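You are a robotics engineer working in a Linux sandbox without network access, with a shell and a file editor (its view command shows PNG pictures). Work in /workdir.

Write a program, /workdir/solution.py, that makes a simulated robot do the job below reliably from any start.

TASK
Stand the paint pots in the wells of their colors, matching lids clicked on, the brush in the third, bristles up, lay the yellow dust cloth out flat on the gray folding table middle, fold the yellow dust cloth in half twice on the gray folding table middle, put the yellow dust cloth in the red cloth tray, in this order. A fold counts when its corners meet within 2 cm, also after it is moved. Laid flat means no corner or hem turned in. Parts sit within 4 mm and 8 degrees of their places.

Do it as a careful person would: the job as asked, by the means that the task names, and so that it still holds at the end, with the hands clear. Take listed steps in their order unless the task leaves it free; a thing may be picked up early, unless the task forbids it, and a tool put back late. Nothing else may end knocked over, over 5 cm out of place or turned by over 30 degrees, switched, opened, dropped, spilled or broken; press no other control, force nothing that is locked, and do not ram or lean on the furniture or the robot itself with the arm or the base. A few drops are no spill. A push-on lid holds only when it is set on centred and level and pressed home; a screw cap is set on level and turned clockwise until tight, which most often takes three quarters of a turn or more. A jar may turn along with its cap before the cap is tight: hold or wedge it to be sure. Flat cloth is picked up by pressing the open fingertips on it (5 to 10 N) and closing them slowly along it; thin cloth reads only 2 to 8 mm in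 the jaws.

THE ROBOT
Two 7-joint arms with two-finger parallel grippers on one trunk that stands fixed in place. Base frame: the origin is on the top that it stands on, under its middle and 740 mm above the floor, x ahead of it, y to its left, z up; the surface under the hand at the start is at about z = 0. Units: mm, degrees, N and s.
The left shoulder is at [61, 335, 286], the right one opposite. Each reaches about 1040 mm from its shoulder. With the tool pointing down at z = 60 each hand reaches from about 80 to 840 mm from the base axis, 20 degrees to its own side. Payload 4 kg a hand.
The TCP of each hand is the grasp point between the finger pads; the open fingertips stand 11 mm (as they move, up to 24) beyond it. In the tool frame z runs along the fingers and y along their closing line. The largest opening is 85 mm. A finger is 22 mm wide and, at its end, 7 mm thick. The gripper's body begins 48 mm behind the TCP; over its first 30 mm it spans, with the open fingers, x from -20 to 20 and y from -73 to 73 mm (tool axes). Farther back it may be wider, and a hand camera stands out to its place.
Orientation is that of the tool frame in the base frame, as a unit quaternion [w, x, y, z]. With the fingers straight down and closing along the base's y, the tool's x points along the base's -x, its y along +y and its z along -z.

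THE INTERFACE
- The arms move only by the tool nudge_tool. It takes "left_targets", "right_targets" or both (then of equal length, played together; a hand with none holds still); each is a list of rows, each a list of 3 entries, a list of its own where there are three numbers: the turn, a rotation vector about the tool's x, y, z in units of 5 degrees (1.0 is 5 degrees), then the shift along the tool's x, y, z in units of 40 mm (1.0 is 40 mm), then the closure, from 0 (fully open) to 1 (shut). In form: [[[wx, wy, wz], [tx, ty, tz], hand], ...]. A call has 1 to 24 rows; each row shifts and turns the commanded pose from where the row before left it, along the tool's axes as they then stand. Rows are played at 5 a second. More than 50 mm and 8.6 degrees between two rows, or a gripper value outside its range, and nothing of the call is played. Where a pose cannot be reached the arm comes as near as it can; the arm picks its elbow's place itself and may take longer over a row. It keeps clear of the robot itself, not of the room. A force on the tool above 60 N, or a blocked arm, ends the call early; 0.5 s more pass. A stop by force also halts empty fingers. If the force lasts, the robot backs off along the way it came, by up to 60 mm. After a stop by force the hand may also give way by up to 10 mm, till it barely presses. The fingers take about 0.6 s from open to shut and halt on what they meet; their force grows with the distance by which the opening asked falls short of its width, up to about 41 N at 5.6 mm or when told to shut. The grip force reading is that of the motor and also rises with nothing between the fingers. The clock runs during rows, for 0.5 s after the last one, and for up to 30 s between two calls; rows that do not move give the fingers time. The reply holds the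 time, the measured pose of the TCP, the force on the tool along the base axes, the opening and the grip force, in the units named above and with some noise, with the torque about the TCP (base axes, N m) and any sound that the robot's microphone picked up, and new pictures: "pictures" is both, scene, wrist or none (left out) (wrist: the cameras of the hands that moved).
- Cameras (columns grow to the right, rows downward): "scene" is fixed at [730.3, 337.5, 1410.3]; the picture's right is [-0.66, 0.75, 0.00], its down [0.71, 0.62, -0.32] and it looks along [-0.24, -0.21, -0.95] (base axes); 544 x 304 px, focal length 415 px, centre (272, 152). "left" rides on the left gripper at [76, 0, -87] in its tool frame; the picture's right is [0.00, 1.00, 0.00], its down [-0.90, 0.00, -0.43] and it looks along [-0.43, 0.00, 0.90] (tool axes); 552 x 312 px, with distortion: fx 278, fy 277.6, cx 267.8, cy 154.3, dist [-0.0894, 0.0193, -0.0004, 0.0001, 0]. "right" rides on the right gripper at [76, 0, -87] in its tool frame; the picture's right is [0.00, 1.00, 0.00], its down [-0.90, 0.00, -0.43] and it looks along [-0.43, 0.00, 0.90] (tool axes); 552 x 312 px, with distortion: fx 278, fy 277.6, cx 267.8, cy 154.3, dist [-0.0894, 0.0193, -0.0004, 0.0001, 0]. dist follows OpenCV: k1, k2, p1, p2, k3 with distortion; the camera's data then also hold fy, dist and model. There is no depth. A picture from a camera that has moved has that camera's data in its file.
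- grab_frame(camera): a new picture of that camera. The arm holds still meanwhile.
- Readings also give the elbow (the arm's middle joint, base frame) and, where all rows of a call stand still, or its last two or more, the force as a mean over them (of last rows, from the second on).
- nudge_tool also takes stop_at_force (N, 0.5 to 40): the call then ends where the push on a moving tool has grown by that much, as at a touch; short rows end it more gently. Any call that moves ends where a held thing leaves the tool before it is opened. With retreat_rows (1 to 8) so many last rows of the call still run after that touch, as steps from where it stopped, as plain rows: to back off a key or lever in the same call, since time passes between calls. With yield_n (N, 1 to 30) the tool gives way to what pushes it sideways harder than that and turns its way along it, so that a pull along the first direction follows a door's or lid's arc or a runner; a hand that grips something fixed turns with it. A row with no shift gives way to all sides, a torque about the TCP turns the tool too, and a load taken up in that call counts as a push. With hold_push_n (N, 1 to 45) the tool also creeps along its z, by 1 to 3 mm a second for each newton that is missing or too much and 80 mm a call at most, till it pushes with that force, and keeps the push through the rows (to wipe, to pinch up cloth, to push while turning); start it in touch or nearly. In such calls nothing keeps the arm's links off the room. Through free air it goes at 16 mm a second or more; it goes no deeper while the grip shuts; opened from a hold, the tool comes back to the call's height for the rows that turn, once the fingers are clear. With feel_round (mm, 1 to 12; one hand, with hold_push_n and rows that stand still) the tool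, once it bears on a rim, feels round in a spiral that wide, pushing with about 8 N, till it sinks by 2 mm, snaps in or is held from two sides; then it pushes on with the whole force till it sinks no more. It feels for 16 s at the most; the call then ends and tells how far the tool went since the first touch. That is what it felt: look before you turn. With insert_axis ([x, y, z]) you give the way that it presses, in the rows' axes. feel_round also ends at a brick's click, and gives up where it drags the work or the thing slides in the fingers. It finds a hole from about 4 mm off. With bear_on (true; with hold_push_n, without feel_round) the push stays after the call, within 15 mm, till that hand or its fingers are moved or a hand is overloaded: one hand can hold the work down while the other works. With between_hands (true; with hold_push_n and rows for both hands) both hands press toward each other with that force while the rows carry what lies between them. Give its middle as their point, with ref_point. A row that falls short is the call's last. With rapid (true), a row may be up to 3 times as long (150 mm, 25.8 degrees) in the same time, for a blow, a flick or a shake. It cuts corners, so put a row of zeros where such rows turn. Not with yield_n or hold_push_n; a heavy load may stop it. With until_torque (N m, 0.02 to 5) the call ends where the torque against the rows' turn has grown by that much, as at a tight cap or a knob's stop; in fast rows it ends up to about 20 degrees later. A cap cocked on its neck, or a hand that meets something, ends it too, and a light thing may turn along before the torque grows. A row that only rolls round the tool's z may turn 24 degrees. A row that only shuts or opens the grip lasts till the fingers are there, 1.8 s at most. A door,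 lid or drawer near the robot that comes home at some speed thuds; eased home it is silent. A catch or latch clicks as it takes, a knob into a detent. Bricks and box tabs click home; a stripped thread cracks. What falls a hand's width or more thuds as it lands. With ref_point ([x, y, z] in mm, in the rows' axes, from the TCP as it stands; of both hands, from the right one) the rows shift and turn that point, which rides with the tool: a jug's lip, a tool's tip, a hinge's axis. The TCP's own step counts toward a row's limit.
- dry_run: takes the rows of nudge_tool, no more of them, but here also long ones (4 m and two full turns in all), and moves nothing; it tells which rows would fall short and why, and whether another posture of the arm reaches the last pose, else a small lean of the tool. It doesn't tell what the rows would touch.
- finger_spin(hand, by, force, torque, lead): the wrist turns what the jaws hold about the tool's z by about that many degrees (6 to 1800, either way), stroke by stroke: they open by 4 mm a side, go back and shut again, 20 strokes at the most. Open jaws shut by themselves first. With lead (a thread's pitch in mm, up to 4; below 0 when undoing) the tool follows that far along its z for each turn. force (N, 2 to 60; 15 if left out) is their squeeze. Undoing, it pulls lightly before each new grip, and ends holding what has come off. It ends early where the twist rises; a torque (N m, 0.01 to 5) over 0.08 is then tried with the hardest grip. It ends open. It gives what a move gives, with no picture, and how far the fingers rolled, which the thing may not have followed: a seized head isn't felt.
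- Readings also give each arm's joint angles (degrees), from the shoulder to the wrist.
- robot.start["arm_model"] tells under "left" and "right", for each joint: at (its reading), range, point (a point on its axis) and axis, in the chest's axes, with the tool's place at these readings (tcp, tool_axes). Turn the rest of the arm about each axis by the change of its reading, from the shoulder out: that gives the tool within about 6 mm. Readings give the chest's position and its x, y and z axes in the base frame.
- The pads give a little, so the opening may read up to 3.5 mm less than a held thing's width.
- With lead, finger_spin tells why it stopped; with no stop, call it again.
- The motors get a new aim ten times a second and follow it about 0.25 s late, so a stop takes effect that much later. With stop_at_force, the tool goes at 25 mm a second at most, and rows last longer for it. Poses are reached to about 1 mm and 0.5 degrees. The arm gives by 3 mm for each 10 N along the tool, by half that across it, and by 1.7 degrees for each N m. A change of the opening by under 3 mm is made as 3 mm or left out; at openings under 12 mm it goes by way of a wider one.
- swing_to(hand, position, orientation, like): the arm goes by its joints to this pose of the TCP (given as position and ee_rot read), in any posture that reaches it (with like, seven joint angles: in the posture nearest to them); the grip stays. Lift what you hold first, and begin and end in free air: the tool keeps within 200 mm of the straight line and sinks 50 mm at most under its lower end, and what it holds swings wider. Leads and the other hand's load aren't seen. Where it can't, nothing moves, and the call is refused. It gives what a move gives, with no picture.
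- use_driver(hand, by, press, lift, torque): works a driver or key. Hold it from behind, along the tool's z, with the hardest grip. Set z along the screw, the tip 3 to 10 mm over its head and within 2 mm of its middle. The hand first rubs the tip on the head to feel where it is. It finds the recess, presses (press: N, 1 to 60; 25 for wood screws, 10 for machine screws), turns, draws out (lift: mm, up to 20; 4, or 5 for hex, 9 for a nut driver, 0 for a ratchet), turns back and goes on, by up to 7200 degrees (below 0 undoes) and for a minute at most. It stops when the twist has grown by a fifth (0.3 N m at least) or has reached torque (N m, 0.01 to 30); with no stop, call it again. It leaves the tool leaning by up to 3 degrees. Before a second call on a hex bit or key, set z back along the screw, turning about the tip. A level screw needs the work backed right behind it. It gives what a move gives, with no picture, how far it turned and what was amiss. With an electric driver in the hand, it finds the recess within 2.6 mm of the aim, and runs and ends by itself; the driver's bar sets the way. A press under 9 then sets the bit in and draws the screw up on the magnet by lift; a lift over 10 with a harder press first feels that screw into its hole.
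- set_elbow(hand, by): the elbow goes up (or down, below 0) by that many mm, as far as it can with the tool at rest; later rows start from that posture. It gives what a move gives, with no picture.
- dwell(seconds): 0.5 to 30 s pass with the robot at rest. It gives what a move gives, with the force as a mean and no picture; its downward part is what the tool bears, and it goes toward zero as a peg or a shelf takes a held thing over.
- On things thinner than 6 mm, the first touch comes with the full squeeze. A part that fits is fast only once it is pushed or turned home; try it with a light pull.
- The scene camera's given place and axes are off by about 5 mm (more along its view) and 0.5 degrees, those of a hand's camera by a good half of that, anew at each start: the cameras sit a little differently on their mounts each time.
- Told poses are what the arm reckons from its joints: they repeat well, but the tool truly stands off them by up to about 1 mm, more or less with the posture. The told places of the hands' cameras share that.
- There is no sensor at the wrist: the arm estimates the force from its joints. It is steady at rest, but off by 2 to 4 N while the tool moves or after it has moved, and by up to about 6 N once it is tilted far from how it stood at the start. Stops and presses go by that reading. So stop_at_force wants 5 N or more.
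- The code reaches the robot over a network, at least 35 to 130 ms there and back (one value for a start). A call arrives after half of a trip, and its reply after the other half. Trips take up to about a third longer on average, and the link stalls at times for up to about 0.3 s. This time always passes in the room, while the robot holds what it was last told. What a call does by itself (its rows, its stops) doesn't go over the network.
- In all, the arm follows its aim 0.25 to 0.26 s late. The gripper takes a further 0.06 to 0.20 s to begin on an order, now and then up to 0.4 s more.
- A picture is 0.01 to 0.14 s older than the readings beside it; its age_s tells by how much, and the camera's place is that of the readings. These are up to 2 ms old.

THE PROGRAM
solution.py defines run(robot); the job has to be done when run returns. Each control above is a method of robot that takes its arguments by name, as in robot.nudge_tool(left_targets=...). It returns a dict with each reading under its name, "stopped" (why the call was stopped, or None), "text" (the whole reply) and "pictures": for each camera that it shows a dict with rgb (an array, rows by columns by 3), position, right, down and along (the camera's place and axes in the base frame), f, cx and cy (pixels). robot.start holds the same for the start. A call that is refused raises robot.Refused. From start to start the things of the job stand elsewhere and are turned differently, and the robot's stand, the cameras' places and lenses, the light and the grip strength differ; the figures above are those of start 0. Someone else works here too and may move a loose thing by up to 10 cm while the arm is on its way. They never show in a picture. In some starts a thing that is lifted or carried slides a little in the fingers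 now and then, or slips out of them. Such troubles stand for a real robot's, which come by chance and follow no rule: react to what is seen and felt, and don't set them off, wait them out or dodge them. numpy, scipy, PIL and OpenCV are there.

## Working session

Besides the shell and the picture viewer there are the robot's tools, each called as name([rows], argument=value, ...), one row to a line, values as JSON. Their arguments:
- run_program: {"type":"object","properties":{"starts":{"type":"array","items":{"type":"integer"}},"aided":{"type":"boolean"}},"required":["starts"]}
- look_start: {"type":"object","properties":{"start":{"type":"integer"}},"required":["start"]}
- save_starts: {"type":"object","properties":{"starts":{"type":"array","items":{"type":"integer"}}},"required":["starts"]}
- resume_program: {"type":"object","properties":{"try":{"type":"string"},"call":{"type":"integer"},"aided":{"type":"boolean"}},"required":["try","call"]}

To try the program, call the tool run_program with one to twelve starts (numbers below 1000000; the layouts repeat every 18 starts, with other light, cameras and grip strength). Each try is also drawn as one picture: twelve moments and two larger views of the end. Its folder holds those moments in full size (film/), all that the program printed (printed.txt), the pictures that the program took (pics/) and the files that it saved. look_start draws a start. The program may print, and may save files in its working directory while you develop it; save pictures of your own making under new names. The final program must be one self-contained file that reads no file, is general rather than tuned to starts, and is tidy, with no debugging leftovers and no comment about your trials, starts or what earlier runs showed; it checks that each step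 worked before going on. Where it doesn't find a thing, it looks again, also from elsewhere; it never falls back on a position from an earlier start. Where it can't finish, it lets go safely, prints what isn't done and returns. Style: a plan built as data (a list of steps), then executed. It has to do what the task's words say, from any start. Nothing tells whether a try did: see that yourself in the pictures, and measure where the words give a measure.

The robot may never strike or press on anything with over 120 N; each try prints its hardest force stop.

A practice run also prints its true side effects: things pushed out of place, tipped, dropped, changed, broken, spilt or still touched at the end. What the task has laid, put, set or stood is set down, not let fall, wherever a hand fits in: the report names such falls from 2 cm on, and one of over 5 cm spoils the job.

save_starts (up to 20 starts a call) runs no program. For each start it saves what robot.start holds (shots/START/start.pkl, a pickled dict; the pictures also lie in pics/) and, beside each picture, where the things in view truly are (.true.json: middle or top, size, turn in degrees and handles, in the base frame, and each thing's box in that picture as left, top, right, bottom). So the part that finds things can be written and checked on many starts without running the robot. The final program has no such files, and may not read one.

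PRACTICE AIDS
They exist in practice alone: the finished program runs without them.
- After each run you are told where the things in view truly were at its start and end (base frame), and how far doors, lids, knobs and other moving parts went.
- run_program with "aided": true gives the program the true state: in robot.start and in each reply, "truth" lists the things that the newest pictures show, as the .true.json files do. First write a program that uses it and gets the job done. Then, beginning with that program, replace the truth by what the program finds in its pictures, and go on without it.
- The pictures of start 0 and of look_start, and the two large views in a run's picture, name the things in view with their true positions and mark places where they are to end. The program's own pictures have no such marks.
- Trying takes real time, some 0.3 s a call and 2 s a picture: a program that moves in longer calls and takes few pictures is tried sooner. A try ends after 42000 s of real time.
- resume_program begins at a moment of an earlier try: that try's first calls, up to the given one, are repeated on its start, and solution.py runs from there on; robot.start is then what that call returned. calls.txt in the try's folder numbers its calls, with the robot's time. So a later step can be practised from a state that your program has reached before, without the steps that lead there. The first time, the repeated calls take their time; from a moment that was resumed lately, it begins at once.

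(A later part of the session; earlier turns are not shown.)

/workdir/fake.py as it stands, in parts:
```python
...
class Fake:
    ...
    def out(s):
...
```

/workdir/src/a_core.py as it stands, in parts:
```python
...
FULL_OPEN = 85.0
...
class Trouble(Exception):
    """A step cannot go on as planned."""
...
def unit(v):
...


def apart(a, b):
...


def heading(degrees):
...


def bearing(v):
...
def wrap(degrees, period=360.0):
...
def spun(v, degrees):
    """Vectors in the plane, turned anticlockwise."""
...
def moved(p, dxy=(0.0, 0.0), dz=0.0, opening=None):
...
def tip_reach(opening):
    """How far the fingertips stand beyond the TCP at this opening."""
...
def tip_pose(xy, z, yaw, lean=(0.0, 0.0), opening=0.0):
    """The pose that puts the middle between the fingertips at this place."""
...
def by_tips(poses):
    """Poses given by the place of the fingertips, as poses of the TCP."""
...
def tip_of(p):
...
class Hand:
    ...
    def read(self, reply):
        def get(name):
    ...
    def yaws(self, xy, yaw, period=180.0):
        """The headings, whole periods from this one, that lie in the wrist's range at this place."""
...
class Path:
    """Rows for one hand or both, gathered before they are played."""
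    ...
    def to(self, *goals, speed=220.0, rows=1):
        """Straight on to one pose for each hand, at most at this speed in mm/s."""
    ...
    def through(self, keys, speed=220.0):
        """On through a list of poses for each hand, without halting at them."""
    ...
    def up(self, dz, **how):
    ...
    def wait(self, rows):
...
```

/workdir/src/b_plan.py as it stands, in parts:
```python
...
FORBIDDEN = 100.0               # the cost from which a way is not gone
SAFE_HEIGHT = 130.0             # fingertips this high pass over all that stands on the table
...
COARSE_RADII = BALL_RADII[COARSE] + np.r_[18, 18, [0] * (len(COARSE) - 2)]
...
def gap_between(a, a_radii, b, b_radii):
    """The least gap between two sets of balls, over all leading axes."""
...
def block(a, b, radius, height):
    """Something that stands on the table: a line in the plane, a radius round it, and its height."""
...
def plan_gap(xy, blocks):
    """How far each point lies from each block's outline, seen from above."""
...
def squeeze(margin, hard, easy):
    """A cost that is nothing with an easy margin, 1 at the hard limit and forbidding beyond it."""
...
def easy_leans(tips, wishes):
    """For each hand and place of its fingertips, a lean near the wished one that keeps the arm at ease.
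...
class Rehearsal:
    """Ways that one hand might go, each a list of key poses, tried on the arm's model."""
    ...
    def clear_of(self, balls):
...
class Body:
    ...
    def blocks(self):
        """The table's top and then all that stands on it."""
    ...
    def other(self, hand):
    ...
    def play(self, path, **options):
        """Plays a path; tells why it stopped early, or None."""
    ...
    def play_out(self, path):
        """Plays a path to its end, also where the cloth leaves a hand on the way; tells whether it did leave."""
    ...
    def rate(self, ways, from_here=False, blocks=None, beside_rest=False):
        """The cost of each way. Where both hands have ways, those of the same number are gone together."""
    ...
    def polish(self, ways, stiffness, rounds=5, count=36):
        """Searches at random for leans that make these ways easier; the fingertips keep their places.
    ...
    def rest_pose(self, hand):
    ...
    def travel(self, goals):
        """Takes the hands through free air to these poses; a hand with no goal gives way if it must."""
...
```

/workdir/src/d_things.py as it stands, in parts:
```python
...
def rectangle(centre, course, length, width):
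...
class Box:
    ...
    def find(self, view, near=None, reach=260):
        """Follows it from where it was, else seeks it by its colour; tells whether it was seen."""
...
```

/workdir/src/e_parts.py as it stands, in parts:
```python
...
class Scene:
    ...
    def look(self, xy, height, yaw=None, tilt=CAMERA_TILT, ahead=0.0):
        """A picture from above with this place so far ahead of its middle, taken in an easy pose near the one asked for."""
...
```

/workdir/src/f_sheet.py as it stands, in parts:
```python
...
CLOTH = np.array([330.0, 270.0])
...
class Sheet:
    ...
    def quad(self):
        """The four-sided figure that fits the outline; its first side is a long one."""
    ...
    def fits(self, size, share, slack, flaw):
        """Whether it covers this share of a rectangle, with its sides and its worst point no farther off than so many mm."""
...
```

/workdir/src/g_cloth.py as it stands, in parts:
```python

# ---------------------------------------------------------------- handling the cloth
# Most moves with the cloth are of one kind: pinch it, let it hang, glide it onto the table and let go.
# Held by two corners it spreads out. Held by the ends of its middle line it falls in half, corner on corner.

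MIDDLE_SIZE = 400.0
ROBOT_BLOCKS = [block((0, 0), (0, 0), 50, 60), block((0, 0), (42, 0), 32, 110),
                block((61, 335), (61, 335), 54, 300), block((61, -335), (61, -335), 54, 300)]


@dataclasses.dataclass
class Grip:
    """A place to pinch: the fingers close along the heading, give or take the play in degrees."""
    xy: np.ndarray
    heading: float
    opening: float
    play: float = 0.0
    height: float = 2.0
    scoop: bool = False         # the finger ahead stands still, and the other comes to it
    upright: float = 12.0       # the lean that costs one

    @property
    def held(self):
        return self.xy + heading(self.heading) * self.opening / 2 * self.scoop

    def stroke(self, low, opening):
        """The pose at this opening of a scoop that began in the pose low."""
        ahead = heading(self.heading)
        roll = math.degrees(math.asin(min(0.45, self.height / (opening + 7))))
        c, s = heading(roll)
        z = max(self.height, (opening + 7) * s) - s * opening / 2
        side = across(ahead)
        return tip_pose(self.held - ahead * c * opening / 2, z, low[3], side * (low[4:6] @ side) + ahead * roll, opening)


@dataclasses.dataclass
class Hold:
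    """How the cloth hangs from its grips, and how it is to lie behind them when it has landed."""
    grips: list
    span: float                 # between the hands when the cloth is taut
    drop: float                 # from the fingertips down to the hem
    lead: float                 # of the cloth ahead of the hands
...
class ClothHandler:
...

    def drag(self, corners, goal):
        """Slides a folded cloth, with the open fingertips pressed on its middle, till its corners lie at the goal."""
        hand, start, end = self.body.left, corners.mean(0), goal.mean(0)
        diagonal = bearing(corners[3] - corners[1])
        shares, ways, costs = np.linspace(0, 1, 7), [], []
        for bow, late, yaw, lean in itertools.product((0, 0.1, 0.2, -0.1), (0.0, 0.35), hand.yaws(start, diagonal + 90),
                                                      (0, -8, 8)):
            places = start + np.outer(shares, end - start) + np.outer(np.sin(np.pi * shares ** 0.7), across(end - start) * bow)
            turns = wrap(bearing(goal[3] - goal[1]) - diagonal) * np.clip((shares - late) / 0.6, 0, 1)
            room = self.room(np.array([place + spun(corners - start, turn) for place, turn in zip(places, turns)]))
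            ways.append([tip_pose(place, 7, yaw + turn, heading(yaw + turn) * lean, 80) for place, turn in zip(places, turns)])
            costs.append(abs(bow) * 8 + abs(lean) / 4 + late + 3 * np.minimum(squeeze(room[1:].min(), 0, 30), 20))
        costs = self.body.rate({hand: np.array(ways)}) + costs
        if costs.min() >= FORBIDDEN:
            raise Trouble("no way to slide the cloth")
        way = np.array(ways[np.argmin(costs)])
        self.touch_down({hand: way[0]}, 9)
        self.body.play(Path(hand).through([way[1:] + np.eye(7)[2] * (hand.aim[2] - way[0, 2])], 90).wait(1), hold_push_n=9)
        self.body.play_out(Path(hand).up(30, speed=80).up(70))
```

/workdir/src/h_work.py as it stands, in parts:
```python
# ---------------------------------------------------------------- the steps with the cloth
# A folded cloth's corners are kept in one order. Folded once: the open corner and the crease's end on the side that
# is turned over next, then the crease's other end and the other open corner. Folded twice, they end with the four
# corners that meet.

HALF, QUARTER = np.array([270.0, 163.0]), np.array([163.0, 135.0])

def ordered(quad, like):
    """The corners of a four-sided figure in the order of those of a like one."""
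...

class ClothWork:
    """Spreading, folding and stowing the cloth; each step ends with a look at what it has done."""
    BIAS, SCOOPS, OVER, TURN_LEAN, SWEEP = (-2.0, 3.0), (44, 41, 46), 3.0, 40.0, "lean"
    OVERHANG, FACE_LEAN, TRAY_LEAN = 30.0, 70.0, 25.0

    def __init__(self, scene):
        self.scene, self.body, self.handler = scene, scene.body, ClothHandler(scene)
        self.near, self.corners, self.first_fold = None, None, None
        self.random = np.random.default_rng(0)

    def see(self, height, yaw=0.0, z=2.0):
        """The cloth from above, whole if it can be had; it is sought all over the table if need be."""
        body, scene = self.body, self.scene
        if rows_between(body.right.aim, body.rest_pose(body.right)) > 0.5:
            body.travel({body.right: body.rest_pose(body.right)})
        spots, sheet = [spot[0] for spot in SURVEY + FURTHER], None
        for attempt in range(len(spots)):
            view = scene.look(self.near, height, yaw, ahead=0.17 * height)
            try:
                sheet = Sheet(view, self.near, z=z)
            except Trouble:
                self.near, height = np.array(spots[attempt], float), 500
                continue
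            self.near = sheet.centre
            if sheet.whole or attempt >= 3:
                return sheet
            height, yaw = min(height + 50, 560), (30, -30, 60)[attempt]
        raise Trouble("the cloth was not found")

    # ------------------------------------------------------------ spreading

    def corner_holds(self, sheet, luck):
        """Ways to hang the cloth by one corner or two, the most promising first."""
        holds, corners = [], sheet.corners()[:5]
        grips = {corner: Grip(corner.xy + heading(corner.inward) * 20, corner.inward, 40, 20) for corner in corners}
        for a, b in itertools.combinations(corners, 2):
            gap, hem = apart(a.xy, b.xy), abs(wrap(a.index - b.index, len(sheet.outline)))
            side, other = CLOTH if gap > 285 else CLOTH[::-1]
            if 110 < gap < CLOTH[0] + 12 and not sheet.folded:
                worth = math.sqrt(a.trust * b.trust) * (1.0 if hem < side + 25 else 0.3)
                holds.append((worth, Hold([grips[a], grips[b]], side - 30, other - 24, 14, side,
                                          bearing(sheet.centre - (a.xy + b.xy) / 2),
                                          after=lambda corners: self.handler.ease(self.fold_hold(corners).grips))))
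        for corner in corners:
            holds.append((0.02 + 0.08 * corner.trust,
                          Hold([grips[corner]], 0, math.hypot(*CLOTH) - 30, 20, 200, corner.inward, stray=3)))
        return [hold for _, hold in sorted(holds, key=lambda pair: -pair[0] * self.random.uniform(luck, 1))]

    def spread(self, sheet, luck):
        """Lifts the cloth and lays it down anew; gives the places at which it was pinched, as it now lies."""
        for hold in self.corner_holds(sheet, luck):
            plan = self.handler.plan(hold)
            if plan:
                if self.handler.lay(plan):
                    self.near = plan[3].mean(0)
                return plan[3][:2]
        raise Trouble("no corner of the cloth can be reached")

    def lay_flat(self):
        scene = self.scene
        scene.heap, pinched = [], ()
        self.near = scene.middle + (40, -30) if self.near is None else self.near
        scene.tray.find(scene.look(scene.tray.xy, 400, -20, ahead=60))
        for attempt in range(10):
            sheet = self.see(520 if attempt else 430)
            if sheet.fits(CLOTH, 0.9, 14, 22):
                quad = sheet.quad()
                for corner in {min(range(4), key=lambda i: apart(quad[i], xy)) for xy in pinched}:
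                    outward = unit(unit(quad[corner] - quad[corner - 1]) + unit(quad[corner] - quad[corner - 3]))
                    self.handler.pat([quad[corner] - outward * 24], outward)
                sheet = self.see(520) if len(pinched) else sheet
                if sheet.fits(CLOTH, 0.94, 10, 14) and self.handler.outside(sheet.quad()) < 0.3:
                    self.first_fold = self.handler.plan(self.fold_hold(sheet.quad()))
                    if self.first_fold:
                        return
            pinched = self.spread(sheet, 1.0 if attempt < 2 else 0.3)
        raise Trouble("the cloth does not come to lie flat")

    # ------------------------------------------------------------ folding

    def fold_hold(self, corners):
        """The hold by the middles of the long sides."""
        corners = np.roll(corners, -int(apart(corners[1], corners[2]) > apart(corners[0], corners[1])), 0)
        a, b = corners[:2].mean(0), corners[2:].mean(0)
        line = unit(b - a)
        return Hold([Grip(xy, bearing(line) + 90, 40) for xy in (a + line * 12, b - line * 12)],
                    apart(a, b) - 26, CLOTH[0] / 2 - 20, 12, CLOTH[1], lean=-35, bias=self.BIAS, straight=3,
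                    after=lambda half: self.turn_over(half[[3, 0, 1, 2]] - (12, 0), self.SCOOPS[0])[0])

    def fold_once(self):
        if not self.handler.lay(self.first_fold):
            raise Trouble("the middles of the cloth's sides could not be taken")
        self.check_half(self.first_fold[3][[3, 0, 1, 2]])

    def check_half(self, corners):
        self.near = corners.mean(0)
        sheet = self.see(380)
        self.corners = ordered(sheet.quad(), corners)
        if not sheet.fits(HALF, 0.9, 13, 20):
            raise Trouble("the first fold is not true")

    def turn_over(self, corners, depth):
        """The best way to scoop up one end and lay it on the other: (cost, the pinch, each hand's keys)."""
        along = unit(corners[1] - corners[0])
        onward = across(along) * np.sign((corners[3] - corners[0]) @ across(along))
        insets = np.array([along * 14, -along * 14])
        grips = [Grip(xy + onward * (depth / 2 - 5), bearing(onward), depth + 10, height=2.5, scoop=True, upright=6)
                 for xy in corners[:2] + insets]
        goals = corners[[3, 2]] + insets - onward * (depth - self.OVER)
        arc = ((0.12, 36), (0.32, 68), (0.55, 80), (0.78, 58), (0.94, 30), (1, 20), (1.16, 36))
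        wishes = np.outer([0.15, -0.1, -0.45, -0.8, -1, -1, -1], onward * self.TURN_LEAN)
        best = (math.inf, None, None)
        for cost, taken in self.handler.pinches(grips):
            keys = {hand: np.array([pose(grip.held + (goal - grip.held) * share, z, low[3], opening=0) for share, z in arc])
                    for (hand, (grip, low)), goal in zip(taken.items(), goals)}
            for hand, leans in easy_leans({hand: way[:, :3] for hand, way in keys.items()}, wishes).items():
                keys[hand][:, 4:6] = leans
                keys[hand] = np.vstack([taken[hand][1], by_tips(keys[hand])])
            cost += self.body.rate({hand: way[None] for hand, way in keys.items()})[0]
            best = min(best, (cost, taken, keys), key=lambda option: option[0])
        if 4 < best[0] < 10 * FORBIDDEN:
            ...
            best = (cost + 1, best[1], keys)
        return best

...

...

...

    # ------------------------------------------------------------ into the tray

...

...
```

```bash
cd /workdir && python3 - <<'EOF'
import re
s=open('src/b_plan.py').read()
s=re.sub(r'    def rate\(self, ways, from_here.*?\n\n','''    def rate(self, ways):
        """The cost of each way. Both hands go the ways of the same number together; a hand with none rests."""
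        trials = [Rehearsal(hand, ways.get(hand, [[self.rest_pose(hand)]]), self.blocks()) for hand in self.hands]
        return trials[0].cost + trials[1].cost + 2 * trials[0].clear_of(trials[1].balls)

''',s,count=1,flags=re.S)
open('src/b_plan.py','w').write(s)
g=open('src/g_cloth.py').read()
drag=g[g.index('    def drag(self'):]
new='''

# ---------------------------------------------------------------- handling the cloth
# Most moves with the cloth are of one kind: pinch it, let it hang, glide it onto the table and let go.
# Held by two corners it spreads out. Held by the ends of its middle line it falls in half, corner on corner.

MIDDLE_SIZE = 400.0
ROBOT_BLOCKS = [block((0, 0), (0, 0), 50, 60), block((0, 0), (42, 0), 32, 110),
                block((61, 335), (61, 335), 54, 300), block((61, -335), (61, -335), 54, 300)]


@dataclasses.dataclass
class Grip:
    """A place to pinch: the fingers close along the heading, give or take the play in degrees."""
    xy: np.ndarray
    heading: float
    opening: float
    play: float = 0.0
    height: float = 2.0
    upright: float = 12.0       # the lean that costs one
    slant: float = None         # at a corner: from the heading to the line that halves the corner


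@dataclasses.dataclass
class Hold:
    """How the cloth hangs from its grips, and how it is to lie behind them when it has landed."""
    grips: list
    span: float                 # between the hands
    drop: float                 # from the fingertips down to the hem
    lead: float                 # of the cloth ahead of the hands
    width: float
    body: float = None          # held by an edge or a corner: the heading from there into the cloth
    lean: float = 0.0           # of the fingers, as they let go
    bias: float = 0.0           # of the pinches, forward
    stray: float = 25.0         # the cost of landing wholly outside the table's middle
    nearest: float = 0.0        # the least x that is sought for the middle of the landed cloth
    after: object = None        # from a flight to the cost of what comes next

    @property
    def length(self):
        return self.drop + self.lead

    @property
    def glide(self):
        """Rows of distance ahead, height and span of the fingertips that lay the cloth out behind them, hem first."""
        drop = self.drop
        return np.c_[[(0, drop + 18), (70, drop - 22), (drop / 2 + 58, drop / 2), (drop + 14, 32), (drop + 36, 18)],
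                     [self.span] * 5]


class Stretch(Hold):
    """A hold in which the cloth stays in the air while the hands draw apart, as far as the width."""
    length = 0.0

    @property
    def glide(self):
        return np.array([(0, self.drop + 45, span) for span in np.linspace(self.span, self.width, 3)[1:]])


@dataclasses.dataclass
class Flight:
    """A planned move: each hand's grip and its keys from the pinch on, and how the cloth lands."""
    cost: float
    hold: Hold
    grips: dict
    keys: dict
    course: float
    shape: np.ndarray           # the landed cloth's corners, the two by the hands first

    def part(self, first, last=None):
        return [keys[first:last] for keys in self.keys.values()]


class ClothHandler:
    """Plans and makes single moves with the cloth."""

    def __init__(self, scene):
        self.scene, self.body = scene, scene.body

    # ------------------------------------------------------------ planning

    @staticmethod
    def pinch_ways(hand, grip):
        """The ways down onto a grip, with their costs."""
        ways, costs = [], []
        for turn in (0.0, -grip.play, grip.play)[:3 if grip.play else 1]:
            for yaw in hand.yaws(grip.xy, grip.heading + 90 + turn):
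                for lean in (0, -4, 4, -10, 10, -20, 20):
                    low = tip_pose(grip.xy + heading(yaw) * lean * 0.4, grip.height + abs(lean) * 0.17, yaw,
                                   heading(yaw) * lean, grip.opening)
                    ways.append([moved(low, dz=SAFE_HEIGHT), moved(low, dz=40), low])
                    costs.append((turn / 15) ** 2 + (lean / grip.upright) ** 2)
        return np.array(ways), np.array(costs)

    def pinches(self, grips, keep=3):
        """The cheapest ways to take the grips, no two alike in their wrists' turns: (cost, {hand: (grip, pose)})."""
        body, found = self.body, []
        for hands in itertools.permutations(body.hands):
            options = [self.pinch_ways(hand, grip) for hand, grip in zip(hands, grips)]
            options += [(np.array([[body.rest_pose(hands[1])] * 3]), 0.0)] * (2 - len(grips))
            trials = [Rehearsal(hand, ways, body.blocks(), steps=1) for hand, (ways, _) in zip(hands, options)]
            costs = [trial.cost + extra for trial, (_, extra) in zip(trials, options)]
            picks = np.array(list(itertools.product(*[np.argsort(cost)[:10] for cost in costs])))
            gaps = gap_between(trials[0].balls[picks[:, 0]], COARSE_RADII, trials[1].balls[picks[:, 1]], COARSE_RADII)
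            total = sum(cost[pick] for cost, pick in zip(costs, picks.T)) + 2 * squeeze(gaps.min(1), 10, 45)
            seen = []
            for i in np.argsort(total):
                lows = np.array([trial.ways[pick, -1] for trial, pick in zip(trials, picks[i])])
                if total[i] < FORBIDDEN and all(abs(lows[:, 3] - other).max() > 90 for other in seen):
                    seen.append(lows[:, 3])
                    found.append((float(total[i]), dict(zip(hands, zip(grips, lows)))))
        return sorted(found, key=lambda option: option[0])[:keep]

    def ease(self, grips):
        """The cost of taking these grips."""
        return min([FORBIDDEN] + [cost for cost, _ in self.pinches(grips, 1)])

    def outside(self, corners):
        """The share of a rectangle that lies outside the table's middle."""
        u, v = (share.reshape(-1, 1) for share in np.meshgrid(*[np.linspace(0.03, 0.97, 12)] * 2))
        points = corners[..., :1, :] + u * (corners[..., 1:2, :] - corners[..., :1, :]) \\
            + v * (corners[..., 3:, :] - corners[..., :1, :])
        return np.clip((abs(points - self.scene.middle).max(-1) - MIDDLE_SIZE / 2) / 24 + 0.5, 0, 1).mean(-1)

    def room(self, points):
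        """How far these places on the table are from the robot and from all that stands there."""
        return plan_gap(points, np.array(ROBOT_BLOCKS + self.body.things())).min(-1)

    def landings(self, hold):
        """Places to land the cloth on: rows of cost, the hands' last x and y, and their course; and the cloth's corners."""
        shifts = np.array([(x, y) for x in range(-40, 161, 20) for y in range(-120, 121, 30)], float)
        centres = np.maximum(self.scene.middle, (hold.nearest, -math.inf)) + shifts
        swept = np.array([(u, v) for u in np.linspace(-hold.glide[-1, 0], hold.lead, 9)
                          for v in np.linspace(-0.5, 0.5, 9) * hold.width])
        rows, corners = [], []
        for course in range(-180, 180, 15):
            ends = centres + heading(course) * (hold.length / 2 - hold.lead)
            shapes = centres[:, None] + rectangle((0, 0), course, hold.length, hold.width)
            cost = hold.stray * self.outside(shapes) + (shifts ** 2).sum(1) / 130 ** 2 \\
                + 2 * squeeze(self.room(ends[:, None] + spun(swept, course)).min(1), 4, 25)
            best = np.argsort(cost)[[0, 1, 2, 4, 7, 11, 17, 25]]
            rows.append(np.c_[cost[best], ends[best], np.full(len(best), course)]), corners.append(shapes[best])
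        rows, corners = np.vstack(rows), np.vstack(corners)
        return rows[rows[:, 0] < FORBIDDEN], corners[rows[:, 0] < FORBIDDEN]

    @staticmethod
    def ways(hold, taken, ends, courses):
        """For each landing, each hand's keys from the pinch to the end of the glide, and how far the cloth turns."""
        glide, places = hold.glide, np.array([grip.xy for grip, _ in taken.values()])
        centre = places.mean(0)
        line = bearing(places[0] - places[-1]) if len(places) == 2 else hold.body + 90
        if hold.body is None:
            turns = wrap(courses - line - 90, 180)
        else:
            ahead = line + 90 + 180 * (abs(wrap(line + 90 - hold.body)) < 90)
            turns = wrap(courses - ahead)
        onward, before = (np.array([heading(angle) for angle in angles]) for angles in (courses, courses - turns))
        shares = np.r_[0, 0, 0.33, 0.67, [1] * (1 + len(glide))]
        spans = np.r_[[hold.span] * 5, glide[:, 2]][:, None]
        ways = {}
        for (hand, (grip, low)), side in zip(taken.items(), (1, -1) if len(places) == 2 else (0,)):
            half = np.array([[heading(line + turn * share) * side for share in shares] for turn in turns])
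            keys = np.zeros(half.shape[:2] + (7,))
            keys[:, :, :2] = centre + (ends - onward * glide[-1, 0] - centre)[:, None] * shares[:, None] + half * spans / 2
            keys[:, 5:, :2] += onward[:, None] * glide[:, :1]
            keys[:, 0, :2] = grip.xy
            keys[:, :, 2] = np.r_[max(min(110.0, hold.drop / 2), tip_of(low)[2]), [hold.drop + 45] * 4, glide[:, 1]]
            twist = 0.0
            if grip.slant is not None:
                twist = wrap(bearing(-heading(line) * side - heading(ahead)) - grip.heading - grip.slant)
            keys[:, :, 3] = low[3] + turns[:, None] * shares + twist * np.r_[0, 0.5, [1] * (3 + len(glide))]
            ways[hand] = keys
        wishes = onward[:, None] * hold.lean * np.r_[[0] * (2 + len(glide)), 0.4, 0.9, 1][:, None]
        leans = easy_leans({hand: keys[:, :, :3].reshape(-1, 3) for hand, keys in ways.items()}, wishes.reshape(-1, 2))
        for hand, (grip, low) in taken.items():
            keys = ways[hand]
            keys[:, :, 4:6] = leans[hand].reshape(wishes.shape)
            keys[:, 0, 4:6] = (keys[:, 0, 4:6] + low[4:6]) / 2
            ways[hand] = np.concatenate([np.tile(low, (len(turns), 1, 1)), by_tips(keys)], 1)
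            ways[hand][:, :2, :2] += before[:, None] * hold.bias
        return ways, turns

    def plan(self, hold, held=False):
        """The best flight for a hold, or None. Where its grips are held already, they are given for each hand."""
        pinches = [(0.0, {hand: (grip, hand.aim) for hand, grip in held.items()})] if held else self.pinches(hold.grips)
        rows, shapes = self.landings(hold) if pinches else ((), ())
        flights = []
        for cost, taken in pinches if len(rows) else ():
            ways, turns = self.ways(hold, taken, rows[:, 1:3], rows[:, 3])
            total = cost + rows[:, 0] + (turns / 120) ** 2
            easy = np.ones(len(rows), bool)
            for hand, keys in ways.items():
                azimuth = np.degrees(np.arctan2(*(keys[:, :, 1::-1] - hand.model.shoulder[1::-1]).transpose(2, 0, 1)))
                easy &= abs(keys[:, :, 3] - azimuth).max(1) < 185
            picks = np.flatnonzero(easy)[np.argsort(total[easy])[:48]]
            strains = self.body.rate({hand: keys[picks] for hand, keys in ways.items()}) if len(picks) else ()
            flights += [(Flight(total[i] + strain, hold, {hand: grip for hand, (grip, _) in taken.items()},
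                                {hand: keys[i] for hand, keys in ways.items()}, rows[i, 3], shapes[i]), strain)
                        for i, strain in zip(picks, strains)]
        flights.sort(key=lambda pair: pair[0].cost)
        for flight, strain in flights[:3] if flights and flights[0][0].cost >= FORBIDDEN else ():
            eased, flight.keys = self.body.polish(flight.keys, np.r_[[0.02] * (len(hold.glide) + 4), 0.1, 0.3])
            flight.cost += eased - strain
        tried = []
        for flight in sorted((flight for flight, _ in flights), key=lambda flight: flight.cost):
            if flight.cost >= min([FORBIDDEN] + [other.cost - 0.3 for other in tried]) or len(tried) == 16:
                break
            if all(abs(flight.shape - other.shape).max() > 45 for other in tried):
                flight.cost += min(FORBIDDEN / 2, hold.after(flight)) if hold.after else 0
                tried.append(flight)
        return min(tried, key=lambda flight: flight.cost, default=None)

    # ------------------------------------------------------------ moving

    def touch_down(self, lows, force):
        """Sets the fingertips on the cloth in these poses; a hand with none keeps out of the way."""
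        body = self.body
        body.travel({hand: moved(lows[hand], dz=SAFE_HEIGHT) if hand in lows else body.rest_pose(hand) for hand in body.hands})
        body.play_out(Path(*lows).to(*[moved(low, dz=14) for low in lows.values()])
                      .to(*[moved(low, dz=1) for low in lows.values()], rows=2))
        body.play(Path(*lows).wait(4), hold_push_n=force)

    def slide_jaws(self, hands, openings, force):
        """Opens or closes the fingers step by step while their tips stay pressed on the cloth."""
        path = Path(*hands)
        for opening in openings:
            path.to(*[moved(p, dz=self.FORWARD * (tip_reach(opening) - tip_reach(p[6])), opening=opening) for p in path.ends()])
        self.body.play(path, hold_push_n=force)

    FORWARD = 0.6

    def pinch(self, flight, force):
        """Pinches the cloth up and lifts it a little; gives the thickness in each of the hold's grips."""
        hands, opening = list(flight.keys), flight.hold.grips[0].opening
        self.touch_down({hand: keys[0] for hand, keys in flight.keys.items()}, force)
        self.slide_jaws(hands, [*np.linspace(opening, 14, round(opening / 16))[1:], 0.0], force)
        self.body.play_out(Path(*hands).up(28, speed=60))
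        return np.array([hand.opening for hand in hands])

    def put_back(self, flight):
        """Undoes a pinch: the fingers draw the cloth flat again as they open."""
        hands, opening = list(flight.keys), flight.hold.grips[0].opening
        self.body.play_out(Path(*hands).up(-27, speed=60))
        self.body.play(Path(*hands).wait(2), hold_push_n=6)
        self.slide_jaws(hands, np.linspace(14, min(FULL_OPEN, opening + 2), round(opening / 14)), 6)
        self.body.play_out(Path(*hands).up(30, speed=90))

    def carried(self, flight):
        """The flight's grips, as they are now held."""
        return {hand: Grip(tip_of(hand.aim)[:2], grip.heading + hand.aim[3] - flight.keys[hand][0, 3], grip.opening)
                for hand, grip in flight.grips.items()}

    def stretch(self, flight):
        """Lets the pinched cloth hang and draws the hands apart till it is taut; gives the flight that did it, or None."""
        hands, hold = list(flight.keys), flight.hold
        gap = apart(*[grip.xy for grip in hold.grips])
        for widest in (400, 320, 260):
            flight = self.plan(Stretch(hold.grips, gap, 335, 0, max(widest, gap + 10), hold.body, stray=0, nearest=320),
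                               dict(zip(hands, hold.grips)))
            if flight:
                self.body.play_out(Path(*hands).through(flight.part(1, 2), 130).through(flight.part(2, 6), 190).wait(2))
                self.body.play(Path(*hands).through(flight.part(6), 12), stop_at_force=6)
                return flight
        return None

    def glide(self, flight):
        """Lets the pinched cloth hang, and lays it out behind the hands."""
        hands = list(flight.keys)
        self.body.play_out(Path(*hands).through(flight.part(1, 2), 130).through(flight.part(2, 7), 190).wait(4))
        self.body.play_out(Path(*hands).through(flight.part(7, 9), 150).through(flight.part(9), 90))

    def let_go(self, flight):
        """Lets go of a crease and draws the fingers off it."""
        path = Path(*flight.keys).grip(36, 2).wait(1)
        self.body.play_out(path.to(*[moved(p, heading(flight.course) * 40, 30) for p in path.ends()], speed=80).up(70))

    def set_down(self, flight):
        """Lets go of the corners and presses flat the ridges that the pinches have left."""
        hands = list(flight.keys)
        ends, outward = [hand.aim for hand in hands], [-heading(grip.heading) for grip in self.carried(flight).values()]

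        def at(ahead, z, opening):
            return [tip_pose(tip_of(end)[:2] + way * ahead, z + np.linalg.norm(end[4:6]) * 0.15, end[3], end[4:6], opening)
                    for end, way in zip(ends, outward)]

        self.body.play_out(Path(*hands).to(*at(0, 6, 0), speed=50).to(*at(10, 7, 38), rows=2).wait(1)
                           .to(*at(10, 32, 38), speed=80))
        if self.IRON:
            self.body.play_out(Path(*hands).to(*at(2, 30, 0), rows=2).to(*at(self.IRON, 3, 0), speed=60))
            self.body.play(Path(*hands).wait(6), hold_push_n=14)
        self.body.play_out(Path(*hands).up(25, speed=90).up(70))

    IRON = 11

    def pat(self, spots, outward, height=2.0):
        """Presses creases flat with the shut fingertips, spot after spot, each time coming down outward."""
        for _, taken in self.pinches([Grip(spots[-1], bearing(outward), 0.0, 25, height, upright=8)], 1):
            (hand, (_, low)), = taken.items()
            lows = [moved(low, spot - spots[-1]) for spot in spots]
            self.body.travel({hand: moved(lows[0], -outward * 25, 90)})
            path = Path(hand).to(moved(lows[0], -outward * 25, 24))
            for low in lows:
                self.body.play_out(path.to(moved(low, dz=3), speed=60))
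                self.body.play(Path(hand).wait(6), hold_push_n=14)
                path = Path(hand).to(moved(low, dz=10))
            self.body.play_out(path.up(90))

'''
drag=drag.replace('''        for bow, late, yaw, lean in itertools.product((0, 0.1, 0.2, -0.1), (0.0, 0.35), hand.yaws(start, diagonal + 90),
                                                      (0, -8, 8)):''','''        least = wrap(bearing(goal[3] - goal[1]) - diagonal)
        for bow, late, yaw, lean, whole in itertools.product((0, 0.1, 0.2, -0.1), (0.0, 0.35), hand.yaws(start, diagonal + 90),
                                                             (0, -8, 8), (least, least + 360)[:1 + (least < -90)]):''')
drag=drag.replace("turns = wrap(bearing(goal[3] - goal[1]) - diagonal) * np.clip","turns = whole * np.clip").replace("abs(lean) / 4 + late + 3","abs(lean) / 4 + late + abs(whole) / 90\n                         + 3")
open('src/g_cloth.py','w').write(new+drag)

h=open('src/h_work.py').read()
tail=h[h.index('    # ------------------------------------------------------------ into the tray'):]
head=h[:h.index('class ClothWork')].replace('''# A folded cloth's corners are kept in one order. Folded once: the open corner and the crease's end on the side that
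# is turned over next, then the crease's other end and the other open corner. Folded twice, they end with the four
# corners that meet.''','''# A folded cloth's outline is kept in one order. Folded once: an open corner, the two ends of the crease, the other open
# corner. Folded twice: the second crease's open end, the cloth's centre, the first crease's ends, the corners that meet.''').replace("[270.0, 163.0]), np.array([163.0, 135.0])","[270.0, 165.0]), np.array([165.0, 135.0])")
body='''class ClothWork:
    """Spreading, folding and stowing the cloth; each step ends with a look at what it has done."""
    CORNER, FIRST, SECOND, BIAS = (40, 30, 9), (40, 8), ((64, 76, 85), 10), (-2.0, 0.0)
    OVERHANG, FACE_LEAN, TRAY_LEAN = 30.0, 70.0, 25.0

    def __init__(self, scene):
        self.scene, self.body, self.handler = scene, scene.body, ClothHandler(scene)
        self.near, self.corners, self.first_fold = None, None, None
        self.random = np.random.default_rng(0)

'''+h[h.index('    def see('):h.index('    # ------------------------------------------------------------ spreading')]+'''    # ------------------------------------------------------------ spreading

    def corner_grip(self, corner, side, deeper):
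        """The pinch near a corner that closes along its first or its second side."""
        along, turn = corner.sides[side], (1, -1)[side]
        angle = np.clip((corner.sides[1] - corner.sides[0]) % 360, 30, 90)
        depth = self.CORNER[1] + deeper + 12 / math.tan(math.radians(angle))
        return Grip(corner.xy + heading(along) * depth + heading(along + 90 * turn) * 12, along, self.CORNER[0], 15,
                    slant=45 * turn)

    def edge_hold(self, grips, span, body):
        """The hold by two points of the cloth's edge. The wider they are apart, the less hangs below them."""
        length = min(np.prod(CLOTH) / (span + 24), CLOTH[0] + 20)
        return Hold(grips, span, length - 50, 48, span + 24, body, nearest=230,
                    after=lambda flight: self.handler.ease(self.first_hold(flight.shape).grips))

    def corner_holds(self, sheet, luck):
        """Ways to hang the cloth by two corners or by one, the most promising first, and whether their span is known."""
        holds, corners, round_it = [], sheet.corners()[:6], len(sheet.outline)
        deeper = self.random.uniform(0, 8) * (1 - luck)
        farthest = max(apart(a.xy, b.xy) for a in corners for b in corners) if corners else 0
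        for a, b in itertools.permutations(corners, 2):
            gap, hem, trust = apart(a.xy, b.xy), (b.index - a.index) % round_it, math.sqrt(a.trust * b.trust)
            if gap < 110 or hem > round_it / 2 or sheet.folded:
                continue
            side = math.exp(-(abs(CLOTH - gap).min() / 16) ** 2) * (hem < gap * 1.04)
            worth = max(trust * (1.0 if hem < CLOTH[0] + 25 and gap < CLOTH[0] + 15 else 0.3) + side * (0.3 + trust),
                        0.2 * (gap / farthest) ** 6)
            for sides in itertools.product((1, 0), (0, 1)):
                grips = [self.corner_grip(corner, side, deeper) for corner, side in zip((a, b), sides)]
                span, taut = apart(grips[0].xy, grips[1].xy), side > 0.4 and trust > 0.3
                hold = self.edge_hold(grips, span if taut else max(span, CLOTH[1] - 24), bearing(b.xy - a.xy) + 90)
                holds.append((worth * 0.6 ** (1 - sides[0] + sides[1]), hold, taut))
        for corner, side in itertools.product(corners, (0, 1)):
            grip = self.corner_grip(corner, side, deeper)
            holds.append((0.01 + 0.03 * corner.trust, Hold([grip], 0, math.hypot(*CLOTH) - 45, 40, 200,
                                                           grip.heading + grip.slant, stray=3, nearest=280), True))
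        holds.sort(key=lambda option: -option[0] * self.random.uniform(luck, 1))
        return [option[1:] for option in holds]

    def spread(self, sheet, luck):
        """Lifts the cloth and lays it down anew."""
        handler = self.handler
        for hold, taut in self.corner_holds(sheet, luck):
            flight = handler.plan(hold)
            if flight:
                break
        else:
            raise Trouble("no corner of the cloth can be reached")
        if handler.pinch(flight, self.CORNER[2]).min() < 1.9:
            return handler.put_back(flight)
        hanging = None if taut else handler.stretch(flight)
        if hanging:
            held = handler.carried(hanging)
            grips = list(held.values())
            flight = handler.plan(self.edge_hold(grips, apart(grips[0].xy, grips[1].xy), hanging.course + 180), held)
            if not flight:
                raise Trouble("no room to lay the cloth down")
        handler.glide(flight)
        handler.set_down(flight)
        self.near = flight.shape.mean(0)

    def lay_flat(self):
        scene = self.scene
        scene.heap = []
        self.near = scene.middle + (40, -30) if self.near is None else self.near
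        scene.tray.find(scene.look(scene.tray.xy, 400, -20, ahead=60))
        for attempt in range(10):
            sheet = self.see(470 if attempt else 430)
            if sheet.fits(CLOTH, *self.FLAT) and self.handler.outside(sheet.quad()) < 0.3:
                self.first_fold = self.handler.plan(self.first_hold(sheet.quad()))
                if self.first_fold:
                    return
            self.spread(sheet, 1.0 if attempt < 2 else 0.3)
        raise Trouble("the cloth does not come to lie flat")

    FLAT = (0.95, 11, 10)

    # ------------------------------------------------------------ folding

    @staticmethod
    def middle_hold(a, b, length, opening, **how):
        """The hold by the two ends of a line across the middle of a cloth of this length."""
        line = unit(b - a)
        grips = [Grip(xy, bearing(line) + 90, opening, upright=7) for xy in (a + line * 14, b - line * 14)]
        return Hold(grips, apart(a, b) - 30, (length - opening) / 2, opening / 2 - 4, apart(a, b), lean=-38, **how)

    def first_hold(self, corners):
        """The hold by the middles of the long sides."""
        def second_fold(flight):
            half = flight.shape[[3, 0, 1, 2]]
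            turned = [spun(half - half.mean(0), turn) + half.mean(0) - (10, 0) for turn in (-7, 7)]
            return max(self.handler.ease(self.second_hold(corners, self.SECOND[0][0]).grips) for corners in turned)

        corners = np.roll(corners, -int(apart(corners[1], corners[2]) > apart(corners[0], corners[1])), 0)
        return self.middle_hold(corners[:2].mean(0), corners[2:].mean(0), CLOTH[0], self.FIRST[0], bias=self.BIAS[0],
                                after=second_fold)

    def second_hold(self, half, opening):
        """The hold by the middles of the open side and of the crease."""
        def turn_to_edge(flight):
            corners = self.landed_quarter(flight)
            return (wrap(120 - bearing(corners[3] - corners[1])) / 110) ** 2

        return self.middle_hold(half[[0, 3]].mean(0), half[1:3].mean(0), CLOTH[1], opening, bias=self.BIAS[1],
                                after=turn_to_edge)

    @staticmethod
    def landed_quarter(flight):
        open_end = flight.part(-1)[0][0]
        first = apart(open_end, flight.shape[0]) < apart(open_end, flight.shape[1])
        return flight.shape[[0, 1, 2, 3] if first else [1, 0, 3, 2]]

    def fold_once(self):
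        flight = self.first_fold
        if self.handler.pinch(flight, self.FIRST[1]).min() < 1.5:
            self.handler.put_back(flight)
            raise Trouble("the middles of the cloth's sides could not be taken")
        self.handler.glide(flight)
        self.handler.let_go(flight)
        self.check_half(flight.shape[[3, 0, 1, 2]])

    def check_half(self, corners):
        self.near = corners.mean(0)
        sheet = self.see(360)
        self.corners = ordered(sheet.quad(), corners)
        if not sheet.fits(HALF, 0.9, 16, 20):
            raise Trouble("the first fold is not true")

    def take_both_layers(self):
        """Pinches the cloth that is folded once; the jaws' readings tell whether they hold both layers."""
        handler = self.handler
        for opening in self.SECOND[0]:
            flight = handler.plan(self.second_hold(self.corners, opening))
            if not flight:
                goal = rectangle((max(self.scene.middle[0] + 50, 270), self.scene.middle[1] - 30), 0, *HALF[::-1])
                handler.drag(self.corners, goal[[3, 0, 1, 2]])
                self.check_half(goal[[3, 0, 1, 2]])
                continue
            held = handler.pinch(flight, self.SECOND[1])
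            if held[0] > 3.15 and held[1] > 2.6 and held.max() < 9.5:
                return flight
            handler.put_back(flight)
            self.check_half(self.corners)
        raise Trouble("both layers of the cloth could not be taken")

    def fold_again(self):
        flight = self.take_both_layers()
        self.handler.glide(flight)
        self.handler.let_go(flight)
        self.near = flight.shape.mean(0)
        sheet = self.see(260, z=3)
        self.corners = ordered(sheet.quad(), self.landed_quarter(flight))
        if not sheet.fits(QUARTER, 0.88, 18, 22):
            raise Trouble("the second fold is not true")

'''
open('src/h_work.py','w').write(head+body+tail)
EOF
cat t_fake.py; sed -n 30,47p src/dev2.py; cat src/x8.py; grep -n "def rectangle" -A6 src/c_sight.py src/d_things.py
```

```text
import sys,os,time
os.environ['OMP_NUM_THREADS']='1'
import lib,numpy as np,cv2
from fake import Fake
src=open('solution.py').read(); os.makedirs('/tmp/fk',exist_ok=True)
def heap_view(n):
    if os.path.exists(f'/workdir/runs/005_start{n}/shots.pkl'):
        sh=[x for x in lib.shots('005',n) if x['tag']=='top']
        if sh:
            v=lib.View(sh[0]['pic'],85,np.zeros(6),np.ones(3)); v.balance(np.median(v.rgb[v.clear>0],0)); return v
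for n in map(int,sys.argv[1:]):
    M={}; exec(src,M); globals().update({k:v for k,v in M.items() if k in 'Body Scene ClothWork ClothHandler rectangle spun Trouble table_top Sheet Corner bearing unit tip_of'.split()})
    r=Fake(n,M); b=Body(r); sc=Scene(b); T=r.T; hc=np.array(T['pot holder']['centre'][:2]); sc.middle=hc-(400,34); b.table=table_top(sc.middle[1]+450)
    sc.holder.xy=hc; sc.tray.xy=np.array(T['red cloth tray']['centre'][:2]); sc.tray.yaw=T['red cloth tray']['yaw']; sc.tray.find=lambda *a:True
    for p in sc.parts.values(): p.xy=sc.holder.well(p.colour); p.foot=47 if 'lid' in p.name else 5
    st=dict(poly=None); hv=heap_view(n); C=np.array(T['yellow dust cloth']['own_corners'])[:,:2]
    if hv is None: st['poly']=C; st['true']=True
    class V:
        def plan(s,z,centre,reach,step):
            if st['poly'] is None: return hv.plan(z,centre,reach,step)
            line=np.arange(-reach,reach+.5); g=np.stack(np.meshgrid(centre[0]+line,centre[1]+line,indexing='ij'),-1); m=np.zeros(g.shape[:2],'u1')
            cv2.fillPoly(m,[np.round(st['poly']-g[0,0])[:,::-1].astype('i4')],1)
            return g,(m[...,None]*np.array([0,.24,-1.3])).astype('f4'),np.ones(m.shape,bool)
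    sc.shoot=V
    W=ClothWork(sc); H=W.handler; lay,drag,pinch,plan,pe,tf=H.lay,H.drag,H.pinch,H.plan,W.pat_end,W.tray_flight; out=[]
    def _plan(hold):
        t=time.time(); p=plan(hold); k='fold1' if hold.body is None else f'{len(hold.grips)}c'
        out.append(f"{k}:"+(f"{p[0]:.0f} at {p[3].mean(0).round().astype(int)} c{bearing(p[3][0]-p[3][3]):.0f} out{H.outside(p[3]):.2f}" if p else 'none')+f' {time.time()-t:.0f}s'); st['hold']=hold; return p
    def _lay(p):
        lay(p); Q=p[3]; u=unit(Q[0]-Q[3]); L=163 if st['hold'].body is None else 600-st['hold'].width
        st['poly']=rectangle(Q.mean(0),bearing(u),L,st['hold'].width) if len(p[1])==2 else np.array([(Q[0]+Q[1])/2,Q[0]*.4+Q[3]*.6,(Q[2]+Q[3])/2,Q[1]*.6+Q[2]*.4]); return True
    def _pinch(taken,fl):
        pinch(taken,fl)
        if next(iter(taken.values()))[0].scoop:
            h=W.corners; st['poly']=np.array([(h[0]+h[3])/2,(h[1]+h[2])/2,h[2],h[3]]); out.append(f'fold2:{W.turn_over(h,44)[0]:.0f}')
        return np.array([6.,6.])
    def _drag(c,g): drag(c,g); st['poly']=g; out.append('drag')
    def _tf():
        k,o=tf(); st['poly']=rectangle(sc.tray.xy,sc.tray.yaw,163,135); out.append(f'tray:{b.rate({b.left:k[None]})[0]:.0f}'); return k,o
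    H.plan,H.lay,H.pinch,H.drag,W.tray_flight=_plan,_lay,_pinch,_drag,_tf
    sw=r.swing_to
    def _sw(**k): out.append('SWING'); return sw(**k)
    r.swing_to=_sw; pat=H.pat
    def _pat(*a):
        t=r.r['clock']; pat(*a)
        if t==r.r['clock']: out.append('NOPAT')
    H.pat=_pat
    try:
        for f in (W.lay_flat,W.fold_once,W.fold_again,W.stow): f()
    except Trouble as t: out.append(f'TROUBLE {t}')
    print(n,'' if hv else '(true)',sc.middle.astype(int),round(r.r['clock']),'s |',' | '.join(out),flush=True)
watch(ClothHandler, 'plan', show=_plan)
watch(ClothHandler, 'pinch', show=lambda s, r, *a: r)
watch(ClothHandler, 'pat', shoot=['left'])
watch(ClothHandler, 'drag')
_out = Body.play_out
def _outed(self, path):
    r = _out(self, path); who = _who(2)
    if who.startswith(('fold_again', 'stow')):
        for h in path.hands: self.robot.tag = 'in ' + who.split('<')[0]; self.robot.grab_frame(camera=h.side)
        log('ev', who.split('<')[0], [h.opening for h in path.hands], 'LEFT' if r else '', cloth_line('|'))
    elif r: log('EV left the tool', who)
    return r
Body.play_out = _outed
def run(robot):
    vary(LIST.index(START) if START in LIST else 0)
    try: _run(spied(robot))
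    except Cap: log('EV CAP'); _print('CAP')
    except Exception: log('CRASH', traceback.format_exc()); _print('CRASH')
LIST = [0, 1, 2, 3, 4, 5, 7, 8, 9, 12, 13, 16]
CAP = 520
def vary(V):
    ClothWork.SWEEP, ClothWork.TURN_LEAN = (('lean', 40.), ('level', 10.))[V % 2]
    ClothWork.BIAS = (-2., (3., 3., 0.)[V // 2 % 3])
    log('VARIANT', ClothWork.SWEEP, ClothWork.BIAS)
src/d_things.py:13:def rectangle(centre, course, length, width):
src/d_things.py-14-    return np.asarray(centre) + spun(np.array([[1, 1], [1, -1], [-1, -1], [-1, 1]]) * [length / 2, width / 2], course)
src/d_things.py-15-
src/d_things.py-16-
src/d_things.py-17-def blobs(mask, least):
src/d_things.py-18-    """The connected parts of a mask that have at least so many cells, the largest first."""
src/d_things.py-19-    count, labels, stats, _ = cv2.connectedComponentsWithStats(mask.astype(np.uint8))
```

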